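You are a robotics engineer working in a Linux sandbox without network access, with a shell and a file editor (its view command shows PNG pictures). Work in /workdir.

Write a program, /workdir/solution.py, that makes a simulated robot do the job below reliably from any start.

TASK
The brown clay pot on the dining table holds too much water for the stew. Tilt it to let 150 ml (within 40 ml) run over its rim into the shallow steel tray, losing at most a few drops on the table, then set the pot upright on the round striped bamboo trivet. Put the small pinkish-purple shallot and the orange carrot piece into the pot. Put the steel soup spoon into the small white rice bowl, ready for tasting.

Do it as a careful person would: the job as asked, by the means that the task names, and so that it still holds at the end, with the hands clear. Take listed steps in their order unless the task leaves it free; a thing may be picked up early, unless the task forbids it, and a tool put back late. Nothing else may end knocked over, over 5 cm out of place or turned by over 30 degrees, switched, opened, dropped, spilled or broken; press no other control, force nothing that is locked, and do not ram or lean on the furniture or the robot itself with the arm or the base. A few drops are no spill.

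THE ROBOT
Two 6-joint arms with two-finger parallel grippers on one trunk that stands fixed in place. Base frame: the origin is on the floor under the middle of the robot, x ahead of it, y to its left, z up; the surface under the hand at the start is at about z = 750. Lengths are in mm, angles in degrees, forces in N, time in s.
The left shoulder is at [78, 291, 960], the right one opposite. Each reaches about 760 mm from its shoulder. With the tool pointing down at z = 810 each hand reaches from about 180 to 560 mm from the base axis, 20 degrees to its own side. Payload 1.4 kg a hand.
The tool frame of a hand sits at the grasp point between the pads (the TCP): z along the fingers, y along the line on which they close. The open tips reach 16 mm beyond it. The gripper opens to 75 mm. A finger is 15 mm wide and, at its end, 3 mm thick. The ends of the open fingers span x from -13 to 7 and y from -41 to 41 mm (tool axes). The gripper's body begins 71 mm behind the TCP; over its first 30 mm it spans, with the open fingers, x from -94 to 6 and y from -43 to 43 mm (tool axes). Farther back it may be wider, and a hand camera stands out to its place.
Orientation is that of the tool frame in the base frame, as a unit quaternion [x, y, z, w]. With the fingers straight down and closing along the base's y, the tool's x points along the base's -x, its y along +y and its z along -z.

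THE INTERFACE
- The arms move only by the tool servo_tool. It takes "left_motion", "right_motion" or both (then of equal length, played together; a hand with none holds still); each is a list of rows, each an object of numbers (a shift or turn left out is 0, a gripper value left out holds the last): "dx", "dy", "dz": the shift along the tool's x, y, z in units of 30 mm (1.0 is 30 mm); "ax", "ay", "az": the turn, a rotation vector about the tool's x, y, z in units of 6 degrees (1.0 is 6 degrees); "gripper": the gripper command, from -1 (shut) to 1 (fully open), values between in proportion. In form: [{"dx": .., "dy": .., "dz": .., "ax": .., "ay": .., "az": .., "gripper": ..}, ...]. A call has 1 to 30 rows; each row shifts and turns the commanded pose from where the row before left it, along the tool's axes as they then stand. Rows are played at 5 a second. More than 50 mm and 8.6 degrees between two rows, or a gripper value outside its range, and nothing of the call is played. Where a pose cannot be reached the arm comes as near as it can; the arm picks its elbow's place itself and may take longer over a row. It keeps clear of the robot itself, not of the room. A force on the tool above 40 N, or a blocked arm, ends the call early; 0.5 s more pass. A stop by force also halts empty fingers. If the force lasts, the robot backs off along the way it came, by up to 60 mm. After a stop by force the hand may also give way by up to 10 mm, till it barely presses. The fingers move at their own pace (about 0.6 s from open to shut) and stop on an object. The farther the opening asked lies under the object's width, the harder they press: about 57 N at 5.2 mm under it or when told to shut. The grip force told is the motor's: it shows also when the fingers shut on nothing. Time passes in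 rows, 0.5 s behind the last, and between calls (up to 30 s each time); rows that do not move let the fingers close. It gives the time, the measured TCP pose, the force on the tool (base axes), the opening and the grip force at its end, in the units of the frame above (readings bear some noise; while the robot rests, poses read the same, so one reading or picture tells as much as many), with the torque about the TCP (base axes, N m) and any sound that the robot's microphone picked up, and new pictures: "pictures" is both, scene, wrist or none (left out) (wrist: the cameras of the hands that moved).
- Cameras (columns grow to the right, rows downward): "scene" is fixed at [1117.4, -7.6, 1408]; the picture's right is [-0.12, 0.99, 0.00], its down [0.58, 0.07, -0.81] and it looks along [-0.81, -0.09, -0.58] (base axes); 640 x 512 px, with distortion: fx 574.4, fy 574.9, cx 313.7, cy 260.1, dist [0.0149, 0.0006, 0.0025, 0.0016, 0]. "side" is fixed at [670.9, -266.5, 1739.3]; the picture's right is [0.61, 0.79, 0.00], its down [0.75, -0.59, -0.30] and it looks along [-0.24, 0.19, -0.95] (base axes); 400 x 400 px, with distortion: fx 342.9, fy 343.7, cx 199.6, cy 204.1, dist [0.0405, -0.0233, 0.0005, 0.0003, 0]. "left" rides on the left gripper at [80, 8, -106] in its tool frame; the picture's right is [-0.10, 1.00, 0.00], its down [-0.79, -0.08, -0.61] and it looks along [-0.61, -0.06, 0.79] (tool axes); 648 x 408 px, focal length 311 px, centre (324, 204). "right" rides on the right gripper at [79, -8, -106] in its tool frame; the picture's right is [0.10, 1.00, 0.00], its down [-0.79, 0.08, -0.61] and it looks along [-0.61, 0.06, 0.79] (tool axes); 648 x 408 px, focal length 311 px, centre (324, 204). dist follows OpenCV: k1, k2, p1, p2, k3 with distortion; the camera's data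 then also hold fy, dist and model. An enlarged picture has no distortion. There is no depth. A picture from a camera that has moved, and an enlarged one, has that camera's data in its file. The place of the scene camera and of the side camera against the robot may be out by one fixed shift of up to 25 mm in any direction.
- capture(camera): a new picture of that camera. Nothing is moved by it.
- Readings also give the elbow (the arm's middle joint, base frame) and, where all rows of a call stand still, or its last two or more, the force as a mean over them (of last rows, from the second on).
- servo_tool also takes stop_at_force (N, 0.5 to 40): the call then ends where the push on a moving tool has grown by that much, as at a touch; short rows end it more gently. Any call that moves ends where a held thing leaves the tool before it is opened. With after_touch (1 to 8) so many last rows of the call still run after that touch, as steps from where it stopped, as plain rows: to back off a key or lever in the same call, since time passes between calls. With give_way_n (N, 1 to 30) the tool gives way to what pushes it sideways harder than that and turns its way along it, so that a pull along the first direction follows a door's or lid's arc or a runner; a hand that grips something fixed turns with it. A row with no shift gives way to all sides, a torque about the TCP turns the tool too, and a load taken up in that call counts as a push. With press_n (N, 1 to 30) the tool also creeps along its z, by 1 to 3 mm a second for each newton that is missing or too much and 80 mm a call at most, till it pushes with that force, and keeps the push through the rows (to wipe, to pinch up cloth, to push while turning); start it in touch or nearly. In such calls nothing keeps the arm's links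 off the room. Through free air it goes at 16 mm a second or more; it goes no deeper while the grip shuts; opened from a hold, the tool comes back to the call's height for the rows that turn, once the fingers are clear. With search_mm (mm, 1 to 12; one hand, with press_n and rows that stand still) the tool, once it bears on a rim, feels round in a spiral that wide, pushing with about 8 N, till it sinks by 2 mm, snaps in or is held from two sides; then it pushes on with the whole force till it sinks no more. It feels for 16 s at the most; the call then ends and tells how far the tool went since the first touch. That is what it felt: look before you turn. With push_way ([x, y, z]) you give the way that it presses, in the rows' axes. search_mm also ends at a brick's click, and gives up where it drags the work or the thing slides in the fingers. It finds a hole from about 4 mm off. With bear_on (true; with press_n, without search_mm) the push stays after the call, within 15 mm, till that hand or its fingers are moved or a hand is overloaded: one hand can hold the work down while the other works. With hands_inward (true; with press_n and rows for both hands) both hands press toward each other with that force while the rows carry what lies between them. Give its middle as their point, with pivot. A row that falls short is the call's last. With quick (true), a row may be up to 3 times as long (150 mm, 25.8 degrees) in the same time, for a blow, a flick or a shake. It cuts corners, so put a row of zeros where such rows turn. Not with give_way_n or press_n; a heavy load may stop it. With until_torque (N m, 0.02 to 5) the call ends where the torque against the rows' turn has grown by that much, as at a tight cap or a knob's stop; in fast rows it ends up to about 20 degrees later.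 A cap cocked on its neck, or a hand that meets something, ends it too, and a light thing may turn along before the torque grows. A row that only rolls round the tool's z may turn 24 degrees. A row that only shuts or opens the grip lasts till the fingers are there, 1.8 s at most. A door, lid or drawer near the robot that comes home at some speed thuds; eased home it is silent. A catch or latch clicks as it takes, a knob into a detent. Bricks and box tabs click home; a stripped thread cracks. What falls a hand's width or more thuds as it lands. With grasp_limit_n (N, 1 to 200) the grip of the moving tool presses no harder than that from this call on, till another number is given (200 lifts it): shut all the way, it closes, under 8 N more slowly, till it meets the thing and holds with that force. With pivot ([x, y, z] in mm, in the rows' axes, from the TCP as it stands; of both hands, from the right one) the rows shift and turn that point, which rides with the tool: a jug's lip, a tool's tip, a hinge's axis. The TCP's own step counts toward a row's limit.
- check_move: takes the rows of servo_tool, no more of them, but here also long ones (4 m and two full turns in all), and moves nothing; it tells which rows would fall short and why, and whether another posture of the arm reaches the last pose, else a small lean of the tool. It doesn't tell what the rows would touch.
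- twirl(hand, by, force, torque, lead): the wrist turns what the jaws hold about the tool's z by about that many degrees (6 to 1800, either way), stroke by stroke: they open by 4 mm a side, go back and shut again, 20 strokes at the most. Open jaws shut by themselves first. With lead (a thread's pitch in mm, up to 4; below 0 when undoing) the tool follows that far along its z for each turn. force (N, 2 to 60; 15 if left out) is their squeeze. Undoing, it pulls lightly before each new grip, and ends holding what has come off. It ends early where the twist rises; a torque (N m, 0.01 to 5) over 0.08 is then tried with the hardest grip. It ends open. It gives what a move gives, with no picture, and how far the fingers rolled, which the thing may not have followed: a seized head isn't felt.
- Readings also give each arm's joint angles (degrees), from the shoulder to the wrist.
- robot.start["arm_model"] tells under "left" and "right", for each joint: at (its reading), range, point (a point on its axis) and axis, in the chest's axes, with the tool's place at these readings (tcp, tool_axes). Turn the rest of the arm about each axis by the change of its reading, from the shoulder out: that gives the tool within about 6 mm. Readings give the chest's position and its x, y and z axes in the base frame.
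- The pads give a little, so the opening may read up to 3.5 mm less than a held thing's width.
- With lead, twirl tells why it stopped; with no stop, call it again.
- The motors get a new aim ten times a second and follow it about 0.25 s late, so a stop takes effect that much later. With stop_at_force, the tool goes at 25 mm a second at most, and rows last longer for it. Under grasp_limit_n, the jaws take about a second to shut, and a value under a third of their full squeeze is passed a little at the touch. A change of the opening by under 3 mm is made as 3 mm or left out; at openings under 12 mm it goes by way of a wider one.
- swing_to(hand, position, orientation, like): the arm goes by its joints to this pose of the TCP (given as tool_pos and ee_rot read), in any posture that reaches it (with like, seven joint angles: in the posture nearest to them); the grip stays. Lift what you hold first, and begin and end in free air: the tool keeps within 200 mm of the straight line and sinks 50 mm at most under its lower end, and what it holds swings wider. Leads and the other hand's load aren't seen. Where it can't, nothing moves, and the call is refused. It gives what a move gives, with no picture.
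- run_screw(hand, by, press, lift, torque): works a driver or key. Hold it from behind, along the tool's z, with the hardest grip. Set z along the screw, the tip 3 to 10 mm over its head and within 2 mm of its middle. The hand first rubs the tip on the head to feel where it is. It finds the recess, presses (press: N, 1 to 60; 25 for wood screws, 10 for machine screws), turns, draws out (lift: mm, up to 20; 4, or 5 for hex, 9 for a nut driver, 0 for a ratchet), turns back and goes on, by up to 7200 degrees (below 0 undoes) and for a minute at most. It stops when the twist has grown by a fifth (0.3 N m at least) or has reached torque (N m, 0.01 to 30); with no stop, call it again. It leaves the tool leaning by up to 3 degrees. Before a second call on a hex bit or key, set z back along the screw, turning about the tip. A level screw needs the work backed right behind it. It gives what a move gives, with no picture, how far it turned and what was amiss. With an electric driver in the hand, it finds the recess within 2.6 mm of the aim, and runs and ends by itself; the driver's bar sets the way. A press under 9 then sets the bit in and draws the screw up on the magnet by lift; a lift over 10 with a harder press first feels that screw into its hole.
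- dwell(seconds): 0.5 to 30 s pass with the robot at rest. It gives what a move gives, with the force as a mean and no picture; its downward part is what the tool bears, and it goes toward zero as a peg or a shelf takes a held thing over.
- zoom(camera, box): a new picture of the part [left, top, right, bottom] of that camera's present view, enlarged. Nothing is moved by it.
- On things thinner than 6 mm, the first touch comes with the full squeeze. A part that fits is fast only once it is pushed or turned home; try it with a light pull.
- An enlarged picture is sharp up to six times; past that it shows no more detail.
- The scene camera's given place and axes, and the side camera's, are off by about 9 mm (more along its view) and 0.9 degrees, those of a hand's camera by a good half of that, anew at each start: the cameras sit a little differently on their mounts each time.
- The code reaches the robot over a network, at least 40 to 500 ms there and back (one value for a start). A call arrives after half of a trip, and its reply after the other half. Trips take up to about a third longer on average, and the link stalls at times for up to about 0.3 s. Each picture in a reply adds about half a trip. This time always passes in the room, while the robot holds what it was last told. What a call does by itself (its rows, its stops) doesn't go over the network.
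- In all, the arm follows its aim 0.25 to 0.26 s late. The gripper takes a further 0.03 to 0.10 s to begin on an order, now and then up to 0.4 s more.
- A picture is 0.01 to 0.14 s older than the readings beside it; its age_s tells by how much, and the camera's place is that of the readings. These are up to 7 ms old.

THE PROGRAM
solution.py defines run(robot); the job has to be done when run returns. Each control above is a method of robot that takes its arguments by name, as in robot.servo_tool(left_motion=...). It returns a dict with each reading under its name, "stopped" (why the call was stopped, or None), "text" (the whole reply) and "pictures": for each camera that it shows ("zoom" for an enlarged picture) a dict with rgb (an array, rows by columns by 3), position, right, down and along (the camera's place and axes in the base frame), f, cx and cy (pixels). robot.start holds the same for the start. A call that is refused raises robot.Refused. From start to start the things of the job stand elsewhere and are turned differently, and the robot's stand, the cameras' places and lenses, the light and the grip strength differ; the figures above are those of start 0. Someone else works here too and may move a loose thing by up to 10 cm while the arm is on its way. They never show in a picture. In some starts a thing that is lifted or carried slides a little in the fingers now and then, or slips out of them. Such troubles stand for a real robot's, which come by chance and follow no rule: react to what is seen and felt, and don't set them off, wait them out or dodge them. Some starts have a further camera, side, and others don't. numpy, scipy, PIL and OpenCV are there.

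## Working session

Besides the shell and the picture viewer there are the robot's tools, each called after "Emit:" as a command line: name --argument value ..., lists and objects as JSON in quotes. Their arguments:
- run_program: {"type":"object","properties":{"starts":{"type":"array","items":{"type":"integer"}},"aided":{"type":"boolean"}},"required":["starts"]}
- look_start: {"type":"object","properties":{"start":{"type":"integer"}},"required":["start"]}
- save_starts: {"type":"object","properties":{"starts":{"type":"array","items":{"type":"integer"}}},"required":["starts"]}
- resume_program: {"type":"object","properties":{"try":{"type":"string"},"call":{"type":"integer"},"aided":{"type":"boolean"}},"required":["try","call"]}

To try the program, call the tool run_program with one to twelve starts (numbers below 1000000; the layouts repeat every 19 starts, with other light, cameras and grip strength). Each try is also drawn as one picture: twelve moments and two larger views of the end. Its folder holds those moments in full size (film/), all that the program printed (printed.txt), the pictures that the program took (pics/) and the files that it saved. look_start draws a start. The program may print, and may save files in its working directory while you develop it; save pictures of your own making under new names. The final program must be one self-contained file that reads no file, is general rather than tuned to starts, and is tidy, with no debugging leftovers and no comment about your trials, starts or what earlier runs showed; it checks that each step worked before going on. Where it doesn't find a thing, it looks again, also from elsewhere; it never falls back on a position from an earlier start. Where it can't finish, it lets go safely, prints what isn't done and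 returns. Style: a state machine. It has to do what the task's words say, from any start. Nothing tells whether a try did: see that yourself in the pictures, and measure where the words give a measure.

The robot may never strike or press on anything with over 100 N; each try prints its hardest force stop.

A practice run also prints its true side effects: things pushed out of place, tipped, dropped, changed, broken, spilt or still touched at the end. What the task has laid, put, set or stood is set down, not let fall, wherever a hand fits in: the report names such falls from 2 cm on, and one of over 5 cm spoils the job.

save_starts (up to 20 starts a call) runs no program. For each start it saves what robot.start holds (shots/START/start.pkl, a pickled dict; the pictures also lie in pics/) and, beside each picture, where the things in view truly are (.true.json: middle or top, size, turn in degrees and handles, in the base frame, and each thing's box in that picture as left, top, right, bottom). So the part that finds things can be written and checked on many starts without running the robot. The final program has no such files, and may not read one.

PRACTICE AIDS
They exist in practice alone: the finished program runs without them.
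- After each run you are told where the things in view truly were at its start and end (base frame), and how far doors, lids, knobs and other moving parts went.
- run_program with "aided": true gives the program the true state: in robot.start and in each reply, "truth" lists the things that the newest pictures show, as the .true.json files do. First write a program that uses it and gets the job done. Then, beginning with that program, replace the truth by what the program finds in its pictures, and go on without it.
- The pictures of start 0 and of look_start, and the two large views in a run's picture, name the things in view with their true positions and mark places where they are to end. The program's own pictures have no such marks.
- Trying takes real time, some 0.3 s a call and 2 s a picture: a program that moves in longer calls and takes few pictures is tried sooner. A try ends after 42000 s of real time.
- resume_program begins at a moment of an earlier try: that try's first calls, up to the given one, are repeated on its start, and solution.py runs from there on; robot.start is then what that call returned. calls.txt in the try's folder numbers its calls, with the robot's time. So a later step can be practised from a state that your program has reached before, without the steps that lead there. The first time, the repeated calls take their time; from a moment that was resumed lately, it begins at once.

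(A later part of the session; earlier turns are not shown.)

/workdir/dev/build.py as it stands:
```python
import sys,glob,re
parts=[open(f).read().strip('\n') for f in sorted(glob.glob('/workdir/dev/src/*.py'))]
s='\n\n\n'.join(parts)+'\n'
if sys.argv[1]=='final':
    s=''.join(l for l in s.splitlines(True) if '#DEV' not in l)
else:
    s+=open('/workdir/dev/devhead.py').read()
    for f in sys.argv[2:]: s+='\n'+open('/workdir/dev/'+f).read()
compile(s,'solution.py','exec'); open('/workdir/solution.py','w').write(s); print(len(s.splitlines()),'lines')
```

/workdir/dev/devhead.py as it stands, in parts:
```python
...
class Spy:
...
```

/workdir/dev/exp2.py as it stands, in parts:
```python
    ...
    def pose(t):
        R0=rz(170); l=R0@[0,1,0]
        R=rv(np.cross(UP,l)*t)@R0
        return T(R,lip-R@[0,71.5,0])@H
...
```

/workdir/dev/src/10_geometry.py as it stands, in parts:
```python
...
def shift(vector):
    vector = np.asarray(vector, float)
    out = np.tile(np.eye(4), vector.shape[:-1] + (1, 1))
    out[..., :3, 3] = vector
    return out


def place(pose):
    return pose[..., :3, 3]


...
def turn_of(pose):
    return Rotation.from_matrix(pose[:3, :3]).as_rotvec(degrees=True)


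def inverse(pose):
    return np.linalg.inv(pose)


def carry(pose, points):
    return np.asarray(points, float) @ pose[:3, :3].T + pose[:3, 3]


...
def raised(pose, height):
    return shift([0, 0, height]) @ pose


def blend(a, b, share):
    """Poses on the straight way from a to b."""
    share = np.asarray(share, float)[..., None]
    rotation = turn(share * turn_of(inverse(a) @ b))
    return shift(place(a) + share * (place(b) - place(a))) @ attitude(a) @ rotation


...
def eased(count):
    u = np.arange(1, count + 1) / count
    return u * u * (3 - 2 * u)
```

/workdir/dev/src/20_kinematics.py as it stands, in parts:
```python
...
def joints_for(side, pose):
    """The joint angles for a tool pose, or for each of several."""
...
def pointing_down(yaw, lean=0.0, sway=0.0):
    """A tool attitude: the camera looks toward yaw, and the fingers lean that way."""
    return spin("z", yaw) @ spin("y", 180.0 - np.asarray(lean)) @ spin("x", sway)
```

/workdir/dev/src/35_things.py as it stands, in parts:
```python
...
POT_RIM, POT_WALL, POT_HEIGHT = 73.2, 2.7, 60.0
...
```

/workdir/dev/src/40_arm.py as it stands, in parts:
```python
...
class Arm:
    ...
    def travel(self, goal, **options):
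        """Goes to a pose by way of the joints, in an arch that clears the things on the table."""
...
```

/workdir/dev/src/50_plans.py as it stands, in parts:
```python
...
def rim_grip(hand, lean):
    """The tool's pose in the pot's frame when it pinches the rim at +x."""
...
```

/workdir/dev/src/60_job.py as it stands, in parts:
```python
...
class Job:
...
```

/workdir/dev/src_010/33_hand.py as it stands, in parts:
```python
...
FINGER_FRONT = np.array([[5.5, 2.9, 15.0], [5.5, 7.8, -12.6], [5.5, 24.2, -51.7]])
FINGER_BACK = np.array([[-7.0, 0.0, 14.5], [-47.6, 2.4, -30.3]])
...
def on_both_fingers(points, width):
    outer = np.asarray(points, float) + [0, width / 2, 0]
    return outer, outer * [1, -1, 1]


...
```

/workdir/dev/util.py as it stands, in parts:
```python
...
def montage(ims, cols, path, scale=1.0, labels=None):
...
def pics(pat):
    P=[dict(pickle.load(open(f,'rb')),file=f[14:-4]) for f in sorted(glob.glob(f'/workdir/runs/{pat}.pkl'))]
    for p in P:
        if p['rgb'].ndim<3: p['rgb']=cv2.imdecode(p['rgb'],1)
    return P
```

```bash
cd /workdir/dev; cat src/37_food.py; cat > t34.py <<'E'
from lib import *
ims=[]
for pat in ('012_start405/p069*','012_start413/p074*','012_start405/p105*','012_start414/p020*'):
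    p=pics(pat)[0]; ims.append(p['rgb']); print(pat,[ (t['name'],t['centre']) for t in p['truth'] if t['name'] in('shallot','rice bowl')], place(p['hand'][p['tag']]@p['eye'][p['tag']]))
montage(ims,2,'../view/a.png')
E
python3 t34.py
```

```text
HANDLE_NEAR, HANDLE_FAR, HANDLE_HALF, HANDLE_DROP = 77.0, 107.0, 28.0, 10.0


def handle_turn(view, pot):
    """By how much the pot's frame must turn for x to point at a handle, and how clear that is."""
    turns = np.arange(0, 360, 3.0)

    def colours(xs, ys):
        points = np.einsum("tij,pj->tpi", spin("z", turns)[:, :3, :3], patch(xs, ys))
        return view.colours(carry(raised(pot, -HANDLE_DROP), points))

    out, across = np.linspace(HANDLE_NEAR + 10, HANDLE_FAR - 5, 4), np.linspace(-20, 20, 6)
    top = colours(out, across)
    tint = (ramp(top[..., 1], 3, 9) * ramp(hue_of(top), 60, 48)).mean(1)
    end = contrast(colours([HANDLE_FAR - 5], across), colours([HANDLE_FAR + 5], across)).mean(1)
    sides = [contrast(colours(out, [s * (HANDLE_HALF - 5)]), colours(out, [s * (HANDLE_HALF + 6)])).mean(1)
             for s in (-1, 1)]
    score = (tint * np.cbrt(end * sides[0] * sides[1])).reshape(2, -1).mean(0)
    best = turns[np.argmax(score)]
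    return best, score.max() - score[np.abs(wrap(turns[:len(score)] - best, 180)) > 35].max()


def orange(lab):
    return (chroma_of(lab) > 41) & (np.abs(hue_of(lab) - 64) < 20) & (lab[..., 0] > 28)


def pink(lab):
    return (lab[..., 1] > 14) & (np.abs(hue_of(lab) + 2) < 22)


@dataclass(frozen=True, eq=False)
class Food:
    name: str
    length: float
    width: float
    tint: Callable

    def sightings(self, view, floor):
        """Poses (x along its length) at which it seems to lie on a floor of that height."""
        mask = cv2.morphologyEx(self.tint(view.lab).astype(np.uint8), cv2.MORPH_OPEN, np.ones((3, 3)))
        count, labels, stats, _ = cv2.connectedComponentsWithStats(mask)
        found = []
        for label in np.nonzero(stats[1:, cv2.CC_STAT_AREA] > 25)[0] + 1:
            spots = cv2.findNonZero((labels == label).astype(np.uint8))
            filled = cv2.fillConvexPoly(np.zeros_like(mask), cv2.convexHull(spots), 1)
            rays = view.ray(cv2.findNonZero(filled)[:, 0])
            weight = (rays @ view.frame[:3, 2]) ** 3
            ray = unit(weight @ rays)
            distance = (floor + self.width / 2 - view.frame[2, 3]) / min(ray[2], -0.2)
            spread, axes = np.linalg.eigh(np.cov(rays.T, aweights=weight))
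            width, length = 3.7 * distance * np.sqrt(spread[1:])
            axis = axes[:, 2] - ray * axes[2, 2] / min(ray[2], -0.2)
            solid = len(spots) / len(rays)
            if solid > 0.7 and 0.55 < width / self.width < 1.35 and 0.55 < length / self.length < 1.4:
                misfit = abs(width / self.width - 1) + abs(length / self.length - 1) + 1 - solid
                found.append((shift(place(view.frame) + distance * ray) @ spin("z", heading(axis)), misfit))
        return [pose for pose, _ in sorted(found, key=lambda item: item[1])]


SHALLOT = Food("shallot", 30.0, 27.5, pink)
CARROT = Food("carrot piece", 47.0, 25.0, orange)
012_start405/p069* [('shallot', [466.0, 220.0, 778.0]), ('rice bowl', [470.0, 190.0, 782.0])] [483.65 237.6  987.35]
012_start413/p074* [('shallot', [466.0, 270.0, 778.0]), ('rice bowl', [470.0, 240.0, 782.0])] [479.37 283.2  990.19]
012_start405/p105* [('shallot', [466.0, 220.0, 778.0]), ('rice bowl', [470.0, 190.0, 782.0])] [467.09 144.96 990.19]
012_start414/p020* [('shallot', [466.0, 220.0, 778.0]), ('rice bowl', [470.0, 190.0, 782.0])] [ 504.36 -222.83  918.77]
```

View /workdir/view/a.png

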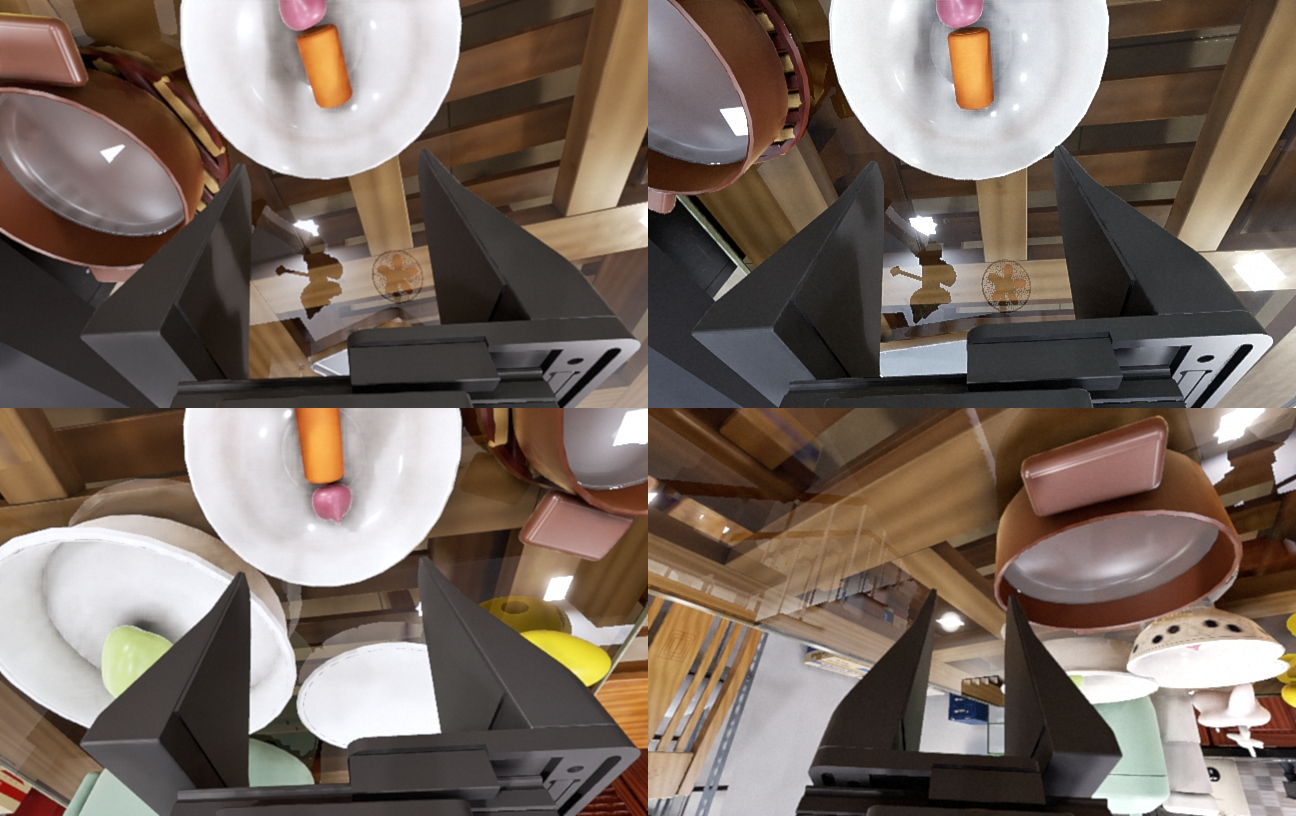

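```bash
cd /workdir/dev; cat > t35.py <<'E'
from lib import *
def fb(width):
    line=np.linspace(0,1,40)[:,None]
    edges=[a+line*(b-a) for a,b in (FINGER_FRONT[:2],FINGER_FRONT[1:],FINGER_BACK,(np.array([5.5,0,16]),np.array([5.5,0,-30])),(np.array([5.5,0,16]),np.array([-7,0,15])),(np.array([5.5,3,16]),np.array([-7,3,15])))]
    return on_both_fingers(np.vstack(edges),width)
def gaps(H,width):
    out=[]
    for f in fb(width):
        P=carry(H,f); r=np.hypot(P[:,0],P[:,1]); low=P[:,2]<2
        out.append(None if not low.any() else (r[low]-POT_RIM))
    return out
for lean in (20,25,30,35):
    g=rim_grip(1,lean)
    print('lean',lean,place(g), 'tip z',carry(g,[5.5,0,16])[2],carry(g,[-7,0,15])[2])
    for name,way in (('axis',lambda d:g@shift([0,0,-d])),('vertical',lambda d:raised(g,d))):
        inn,outr=99,99
        for d in range(0,60):
            for x in gaps(way(d),34):
                if x is None: continue
                if x.mean()<0: inn=min(inn,-x.max()-1.35)
                else: outr=min(outr,x.min()-1.35)
        print('   ',name,'inner gap %.1f outer gap %.1f'%(inn,outr))
E
python3 t35.py; grep -h 'at rim' ../runs/01[02]*/log.txt | cut -c1-80
```

```text
lean 20 [ 72.5  -5.5 -17. ] tip z -33.91619272086571 -28.701248308508937
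    axis inner gap 13.4 outer gap 15.0
    vertical inner gap 13.5 outer gap 15.0
lean 25 [ 72.5   -3.44 -17.  ] tip z -33.82532503216025 -27.636288973364856
    axis inner gap 13.4 outer gap 15.0
    vertical inner gap 13.5 outer gap 15.0
lean 30 [ 72.5   -1.39 -17.  ] tip z -33.606406460551014 -26.49038105676658
    axis inner gap 13.3 outer gap 15.0
    vertical inner gap 13.4 outer gap 15.0
lean 35 [ 72.5    0.72 -17.  ] tip z -33.26110310855462 -25.27224560987756
    axis inner gap 13.1 outer gap 15.0
    vertical inner gap 13.2 outer gap 15.0
19.0 #25 at rim [ 1.4 -3.2  0. ] 0.67
73.0 #71 at rim [ 0.4 -3.  -1. ] 0.67
44.8 #35 at rim [-4.1  1.2 -0.4] 0.50
20.1 #27 at rim [-0.5  0.5  1.5] 0.58
81.8 #74 at rim [ 5.3 -2.4 -1.2] 0.62
22.1 #23 at rim [ 0.7 -1.3 -0. ] 0.74
31.0 #23 at rim [ 1.1 -4.2  0.6] 0.51
22.6 #25 at rim [ 2.4 -1.6  0.2] 0.63
24.6 #29 at rim [-1.3  3.   0.7] 0.73
19.2 #23 at rim [-2.1  0.3  1.1] 0.58
86.3 #75 at rim [-2.2 -2.8 -1.3] 0.70
21.6 #23 at rim [-1.   0.2  0.7] 0.57
86.0 #69 at rim [ 0.3 -2.1  0.7] 0.57
23.1 #23 at rim [-0.8  0.6  1. ] 0.62
89.4 #69 at rim [ 4.8 -2.8 -1.5] 0.61
24.1 #23 at rim [ 0.6  5.  -1.9] 0.63
28.0 #23 at rim [ 1.5 -2.1  0.7] 0.73
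21.3 #23 at rim [ 6.6 -2.2 -0.3] 0.60
20.1 #25 at rim [ 1.4 -1.7 -0.5] 0.69
26.5 #31 at rim [-0.5  5.  -0.4] 0.62
19.8 #27 at rim [ 1.6 -2.3  0.3] 0.48
```

```bash
cd /workdir/dev; cat probe.py | head -30; cat > probe2.py <<'E'
def run(robot):
    job=Job(Spy(robot)); JOB[0]=job; a=job.arms[0]; R=job.robot
    last={}
    orig=a.take_in
    def take_in(r): last.update(r); orig(r)
    a.take_in=take_in
    def show(tag):
        print(tag,'read',place(a.read),'aim',place(a.aim),'dq',joints_for(a.side,a.aim)-a.joints, 'F',last['right_wrist_force'])
    def sync(pose):
        try:
            r=R.swing_to(hand=a.side,position=place(pose).tolist(),orientation=Rotation.from_matrix(pose[:3,:3]).as_quat().tolist(),like=last['right_joint angles'])
            a.take_in(r); a.aim=pose; a.trim*=0; print('   swing t',r['time_s'],[l for l in r['text'].split('\n') if not l.startswith(('left_','right_','chest','time'))])
        except R.Refused as e: print('   refused',e)
    def raw(goal,n=8):
        rows=[]
        for part in blend(a.aim,goal,eased(n)):
            ch,a.aim=inverse(a.aim)@part,part
            rows.append(dict(zip(("dx","dy","dz","ax","ay","az"),np.r_[place(ch)/30,turn_of(ch)/6].tolist())))
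        r=R.servo_tool(right_motion=rows); a.take_in(r)
        print('   t',r['time_s'],r['stopped'],[l for l in r['text'].split('\n') if not l.startswith(('left_','right_','chest','time'))])
    A=shift([330,-150,880])@pointing_down(0.)
    a.travel(A,opening=0); show('A')
    print(sorted(last))
    sync(a.read); show('sync in place')
    raw(shift([300,-400,950])@pointing_down(-30.),14); show('far')
    raw(A,14); show('A')
    raw(raised(A,-140),14); show('pressed')
    sync(a.read); show('sync pressed')
    raw(A,10); show('A')
    raw(shift([700,-150,950])@pointing_down(0.),16); show('beyond')
    sync(a.read); show('sync beyond')
    raw(A,16); show('A')
    raw(raised(A,-200),20); show('stopped')
    sync(a.read); show('sync stopped')
    raw(A,10); show('A')
    raw(shift([190,-150,840])@pointing_down(0.),10); show('shelf')
    sync(a.read); show('sync shelf')
    raw(A,10); show('A')
E
python3 build.py dev probe2.py
```

```text
def run(robot):
    rng=np.random.default_rng(int(robot.start['left_tool_pos'][0]*10)); out=[]
    arms={s:Arm(robot,s) for s in ('right','left')}
    def ask(side,pose):
        ch=inverse(arms[side].read)@pose
        row=dict(zip(("dx","dy","dz","ax","ay","az"),np.r_[place(ch)/30,turn_of(ch)/6].tolist()))
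        try: t=robot.check_move(**{side+'_motion':[row]})['text']
        except robot.Refused as e: t='REFUSED '+str(e)
        out.append((side,pose,t)); return t
    for side,q in (('right',[67.2,33.2,97,46,68.6,-88.8]),('right',[66,34.3,102.2,39.6,64.9,-90.5]),('left',[43.9,9.8,141.1,31.5,72.8,-94.3]),('left',[43,6,139,38,73,-95])):
        print(side,q,ask(side,tool_at(side,np.array(q,float)))[:400])
    n=0
    while n<400:
        side=('right','left')[n%2]
        p=shift([rng.uniform(150,330),-SIGN[side]*rng.uniform(-250,420),rng.uniform(765,900)])@pointing_down(rng.uniform(0,360),rng.uniform(-15,45),rng.uniform(-15,15))
        if leeway(side,p)>2: ask(side,p); n+=1
    pickle.dump(out,open('probe.pkl','wb'))
2046 lines
```

Emit:
run_program --starts '[414]' --aided true

```text
start 414: the program ran to its end; ended at 37 s after 16 calls; force stops 1, the hardest at 43 N; side effects: none; picture: runs/013_start414/film.png
truly, at the start (base frame, mm): clay pot middle [531.0, -24.0, 780.0], turned -98.0 degrees; steel tray middle [454.0, -347.0, 759.0], turned -29.0 degrees; bamboo trivet middle [237.0, 135.0, 754.0], turned -170.0 degrees; shallot middle [466.0, 220.0, 778.0], turned 79.0 degrees; carrot piece middle [470.0, 179.0, 775.0], turned 90.0 degrees; soup spoon middle [249.0, -55.0, 754.0], turned -32.0 degrees; rice bowl middle [470.0, 190.0, 782.0], turned 90.0 degrees; yellow mango middle [270.0, 400.0, 778.0], turned 160.0 degrees; dinner plate middle [430.0, 470.0, 760.0], turned 90.0 degrees
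truly, at the end (base frame, mm): clay pot middle [531.0, -24.0, 780.0], turned -98.0 degrees; steel tray middle [454.0, -347.0, 759.0], turned -29.0 degrees; bamboo trivet middle [237.0, 135.0, 754.0], turned -170.0 degrees; shallot middle [466.0, 220.0, 778.0], turned 79.0 degrees; carrot piece middle [470.0, 179.0, 775.0], turned 90.0 degrees; soup spoon middle [249.0, -55.0, 754.0], turned -32.0 degrees; rice bowl middle [470.0, 190.0, 782.0], turned 90.0 degrees; yellow mango middle [270.0, 400.0, 778.0], turned 160.0 degrees; dinner plate middle [430.0, 470.0, 760.0], turned 90.0 degrees
 None ["right joints allow a turn about the tool's z of: [90.0, -150.0]"]
A read [ 328.3 -151.8  873.3] aim [ 330. -150.  880.] dq [ 0.2 -0.7 -0.7  0.7 -0.   0. ] F [0.4, -0.5, -3.0]
   t 18.4 None ['right hand out of reach, approached as far as the arm can: row 8 (row 8: joint 4 at its end (1 is at the shoulder); short by 29.0 mm and 0.0 degrees)', "right joints allow a turn about the tool's z of: [100.0, -140.0]"]
beyond read [ 507.9 -141.2  913.6] aim [ 700. -150.  950.] dq [  -5.5   68.5 -557.5  496.    -0.1   -5.8] F [-16.0, -5.1, -6.0]
   swing t 19.2 []
sync beyond read [ 506.1 -141.3  902.4] aim [ 507.9 -141.2  913.6] dq [-0.1 -0.7 -1.3  0.8 -0.1 -0.1] F [-6.1, -2.0, -4.3]
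   t 23.0 None ["right joints allow a turn about the tool's z of: [90.0, -150.0]"]
A read [ 331.1 -150.8  878.1] aim [ 330. -150.  880.] dq [ 0.2 -0.7  0.4 -0.1 -0.1  0.3] F [3.9, 0.4, 0.6]
   t 27.1 stopped in row 18 (right hand): the force on the tool passed its limit at 43 N (the readings are from after the stop); the commanded pose is now the measured one ["right joints allow a turn about the tool's z of: [90.0, -150.0]", 'stops so far: 1, the hardest at 43 N', 'stopped in row 18 (right hand): the force on the tool passed its limit at 43 N (the readings are from after the stop); the commanded pose is now the measured one']
stopped read [ 324.  -153.4  765.1] aim [ 330. -150.  680.] dq [  0.3  12.9   2.4 -19.    0.4   0.3] F [-0.1, 0.5, 6.9]
   swing t 27.9 ['stops so far: 1, the hardest at 43 N']
sync stopped read [ 322.7 -154.   765.9] aim [ 324.  -153.4  765.1] dq [ 0.   0.1  0.  -0.5  0.   0.1] F [-0.2, -0.6, 1.2]
   t 30.5 None ["right joints allow a turn about the tool's z of: [90.0, -150.0]", 'stops so far: 1, the hardest at 43 N']
A read [ 328.  -152.   874.5] aim [ 330. -150.  880.] dq [ 0.3 -1.1 -0.1 -0.1  0.2  0.3] F [0.2, 0.0, -1.3]
   t 33.1 None ["right joints allow a turn about the tool's z of: [80.0, -120.0]", 'stops so far: 1, the hardest at 43 N']
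shelf read [ 191.7 -151.   840.7] aim [ 190. -150.  840.] dq [ 0.8 -0.6  0.7 -0.6  0.4  0.9] F [3.5, 0.1, -0.4]
   swing t 33.9 ['stops so far: 1, the hardest at 43 N']
sync shelf read [ 191.3 -151.1  840.6] aim [ 191.7 -151.   840.7] dq [ 0.  -0.  -0.  -0.   0.1  0. ] F [0.1, 0.2, 0.3]
   t 36.5 None ["right joints allow a turn about the tool's z of: [90.0, -150.0]", 'stops so far: 1, the hardest at 43 N']
A read [ 327.6 -149.5  882.2] aim [ 330. -150.  880.] dq [-0.2  0.9 -0.6  0.1  0.2 -0. ] F [-4.2, -1.3, -0.3]
```

```bash
cd /workdir; cat runs/013_start414/printed.txt | cut -c1-420 | head -16
```

```text
A read [ 330.5 -149.8  878.2] aim [ 328.1 -151.3  875.1] dq [-0.3  0.5  0.2  0.2 -0.5 -0.3] F [-0.7, 1.0, 2.0]
['chest axes', 'chest position', 'left_ee_rot', 'left_elbow', 'left_grip_force', 'left_joint angles', 'left_tool_pos', 'left_torque', 'left_width', 'left_wrist_force', 'pictures', "right joints allow a turn about the tool's z of", 'right_ee_rot', 'right_elbow', 'right_grip_force', 'right_joint angles', 'right_tool_pos', 'right_torque', 'right_width', 'right_wrist_force', 'stopped', 'text', 'time_s', 'truth']
   swing t 2.6 []
sync in place read [ 330.2 -149.6  878.3] aim [ 330.5 -149.8  878.2] dq [-0.1 -0.   0.  -0.1 -0.1  0. ] F [0.8, 0.4, 0.2]
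   t 6.0 None ["right joints allow a turn about the tool's z of: [110.0, -130.0]"]
far read [ 299.4 -400.   948.4] aim [ 300. -400.  950.] dq [-0.2  0.1 -0.5  0.4 -0.5 -0.3] F [-3.7, 1.9, -1.4]
   t 9.3 None ["right joints allow a turn about the tool's z of: [90.0, -150.0]"]
A read [ 329.8 -151.9  881.9] aim [ 330. -150.  880.] dq [ 0.3  0.1  0.3 -0.6 -0.   0.2] F [-5.2, -3.2, -0.5]
   t 12.8 None ["right joints allow a turn about the tool's z of: [90.0, -150.0]"]
pressed read [ 333.7 -147.8  763.7] aim [ 330. -150.  740.] dq [-0.   3.7  1.  -3.9  0.  -0.2] F [-3.3, -3.6, 16.1]
   swing t 13.6 []
sync pressed read [ 334.1 -148.6  765.9] aim [ 333.7 -147.8  763.7] dq [ 0.2  0.3  0.1 -0.4  0.   0. ] F [-0.4, 0.1, 1.0]
   t 16.2 None ["right joints allow a turn about the tool's z of: [90.0, -150.0]"]
A read [ 328.3 -151.8  873.3] aim [ 330. -150.  880.] dq [ 0.2 -0.7 -0.7  0.7 -0.   0. ] F [0.4, -0.5, -3.0]
   t 18.4 None ['right hand out of reach, approached as far as the arm can: row 8 (row 8: joint 4 at its end (1 is at the shoulder); short by 29.0 mm and 0.0 degrees)', "right joints allow a turn about the tool's z of: [100.0, -140.0]"]
beyond read [ 507.9 -141.2  913.6] aim [ 700. -150.  950.] dq [  -5.5   68.5 -557.5  496.    -0.1   -5.8] F [-16.0, -5.1, -6.0]
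```

```bash
cd /workdir; for d in runs/01[02]_*; do echo -n "$d "; grep -h -e ' water ' $d/log.txt | sed -e 's/np.float64//g' -e 's/\([0-9]\)\.[0-9]\{3,\}/\1/g' | cut -d' ' -f4- | tr '\n' ' '; grep -h ' tilts ' $d/log.txt | cut -d' ' -f3- | tr '\n' ' '; echo; done; cat dev/src/39_water.py
```

```text
runs/010_start381 {'scene': (484), 'side': (449), 'hand': (500)} after {'hand': (359), 'scene': (350)} [133.92 141.25] tilts 16.00 30.41 
runs/010_start382 {'scene': (485), 'side': (476), 'hand': (497)} after {'hand': (370), 'scene': (354)} [131.47 127.22] tilts 16.22 30.33 
runs/010_start383 {'scene': (485), 'side': None, 'hand': (494)} after {'hand': (353), 'scene': (340)} [145.29 141.13] tilts 15.99 30.36 
runs/010_start385 {'scene': (486), 'side': None, 'hand': (500)} after {'hand': (363), 'scene': (344)} [141.44 137.22] tilts 15.27 30.35 
runs/010_start387 {'scene': (486), 'side': None, 'hand': (497)} after {'hand': (356), 'scene': (330)} [156.09 141.07] tilts 15.97 30.28 
runs/010_start388 {'scene': (485), 'side': None, 'hand': (488)} after {'hand': (353), 'scene': (333)} [151.20 134.66] tilts 15.70 30.40 
runs/010_start392 {'scene': (483), 'side': (471), 'hand': (494)} after {'hand': (353), 'scene': (341)} [142.12 141.26] tilts 16.31 30.42 
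runs/010_start395 {'scene': (481), 'side': None, 'hand': (494)} after {'hand': (365), 'scene': (350)} [130.31 128.69] tilts 16.23 30.57 
runs/012_start401 {'scene': (484), 'side': (816), 'hand': (492)} after {'hand': (342), 'scene': (336)} [147.79 149.38] tilts 15.61 31.15 
runs/012_start402 {'scene': (485), 'side': None, 'hand': (494)} after {'hand': (342), 'scene': (323)} [161.35 151.95] tilts 16.37 31.05 
runs/012_start404 {'scene': (484), 'side': (470), 'hand': (495)} after {'hand': (348), 'scene': (337)} [147.67 146.50] tilts 15.60 31.12 
runs/012_start405 {'scene': (483), 'side': (491), 'hand': (495)} after {'hand': (332), 'scene': (326)} [157.11 162.91] tilts 15.79 31.19 
runs/012_start406 {'scene': (485), 'side': (472), 'hand': (485)} after {'hand': (338), 'scene': (319)} [165.78 147.33] tilts 15.57 31.11 
runs/012_start413 {'scene': (486), 'side': (477), 'hand': (488)} after {'hand': (347), 'scene': (337)} [148.74 140.73] tilts 16.35 30.98 
runs/012_start414 {'scene': (483), 'side': (546), 'hand': (496)} after {'hand': (333), 'scene': (302)} [181.05 163.27] tilts 17.45 31.09 
runs/012_start415 {'scene': (485), 'side': (464), 'hand': (493)} after {'hand': (361), 'scene': (348)} [136.33 132.16] tilts 15.22 31.13 
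# ----------------------------------------------------------------------------
# The water, in the pot's frame.
# ----------------------------------------------------------------------------

POT_INSIDE, POT_FLOOR, POT_CORNER = 71.3, -56.0, 9.0
POT_OUTSIDE, POT_FOOT = 74.5, 10.0
ROW_TIME = 0.2
WEIR_FLOW = 1.8             # ml a second at one degree beyond the brim


def pot_columns(size=3.0):
    """The inside of the pot as upright columns: the foot of each, and the ml in 1 mm of one."""
    grid = patch(*[np.arange(-72 + size / 2, 72, size)] * 2)
    out = np.hypot(grid[:, 0], grid[:, 1])
    into_corner = np.clip(out - POT_INSIDE + POT_CORNER, 0, POT_CORNER)
    grid[:, 2] = POT_FLOOR + POT_CORNER - np.sqrt(POT_CORNER ** 2 - into_corner ** 2)
    feet = grid[out < POT_INSIDE]
    return feet, np.pi * POT_INSIDE ** 2 / len(feet) / 1000


COLUMNS, COLUMN_ML = pot_columns()


def depths(level, up):
    """The depth in each column under a surface that meets the pot's axis at that level."""
    return np.maximum(level - COLUMNS[:, :2] @ up[:2] / up[2] - COLUMNS[:, 2], 0)


def volume_under(level, up=UP):
    return depths(level, up).sum() * COLUMN_ML


def level_for(volume, up=UP):
    return optimize.brentq(lambda level: volume_under(level, up) - volume, -200, 200, xtol=0.01)


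def water_middle(volume, up):
    depth = depths(level_for(volume, up), up)
    return depth @ (COLUMNS + np.outer(depth / 2, UP)) / depth.sum()


TILTS = np.arange(-5.0, 75.0)
BRIMS = np.array([volume_under(-POT_INSIDE * slope, np.array([-slope, 0, 1])) for slope in np.tan(np.radians(TILTS))])


def brim_tilt(volume):
    """The tilt at which that many ml stand up to the lip."""
    return np.interp(-volume, -BRIMS, TILTS)


def volumes_left(volume, tilts):
    """The ml that remain after each row of tilts. The lip is a weir that widens as the water rises."""
    left = []
    for tilt in tilts:
        for _ in range(4):
            volume -= WEIR_FLOW * max(tilt - brim_tilt(volume), 0) ** 2 * ROW_TIME / 4
        left.append(volume)
    return np.array(left)


def pour_tilts(start, volume, keep):
    """Rows of tilts for one pour that leaves keep ml. It is brisk, since a slow dribble sprays."""
    def tilts(peak):
        return np.r_[start + (peak - start) * eased(10), np.full(3, peak), peak + (start - peak) * eased(8)]

    return tilts(optimize.brentq(lambda peak: volumes_left(volume, tilts(peak))[-1] - keep, start, 70, xtol=0.02))


def waterline(view, pot):
    """Points where the deep red of the far wall turns grey under water."""
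    eye = carry(inverse(pot), place(view.frame))
    around, heights = np.arange(0, 360, 2.0), np.arange(-1.0, POT_FLOOR + 3, -0.25)
    facing = unit(eye * [1, 1, 0] - ring(around, POT_INSIDE))
    around = around[(facing * ring(around)).sum(-1) < -0.35]
    wall = view.colours(carry(pot, ring(around[:, None], POT_INSIDE, heights)))
    rich = saturation_of(wall)
    above = slid(ndimage.minimum_filter1d(np.nan_to_num(rich, nan=0), 5, axis=1), -6)
    below = slid(ndimage.maximum_filter1d(np.nan_to_num(rich, nan=1), 9, axis=1), 8)
    evidence = ramp(above - below, 0.04, 0.3) * ramp(below, 0.42, 0.28)
    points = []
    for angle, colours, row in zip(around, wall, evidence):
        peak = int(np.argmax(ndimage.uniform_filter1d(row, 5)))
        first = max(peak - 8, 0)
        change = np.linalg.norm(np.diff(colours[first:peak + 9], axis=0), axis=-1) ** 4
        if row[peak] > 0.3 and change.sum() > 0:
            edge = first + 0.5 + np.average(np.arange(len(change)), weights=change)
            points.append(ring(angle, POT_INSIDE, heights[0] - 0.25 * edge))
    return np.reshape(points, (-1, 3))


def water_seen(view, pot, up=UP):
    """The ml in the pot by the waterline in a picture; None if it is unclear."""
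    levels = waterline(view, pot) @ up / up[2]
    if len(levels) < 15:
        return None
    middle = levels[np.argmax((np.abs(levels - levels[:, None]) < 1.5).sum(1))]
    agreeing = levels[np.abs(levels - middle) < 2.5]
    return volume_under(np.median(agreeing), up) if len(agreeing) > max(12, len(levels) / 2) else None
```

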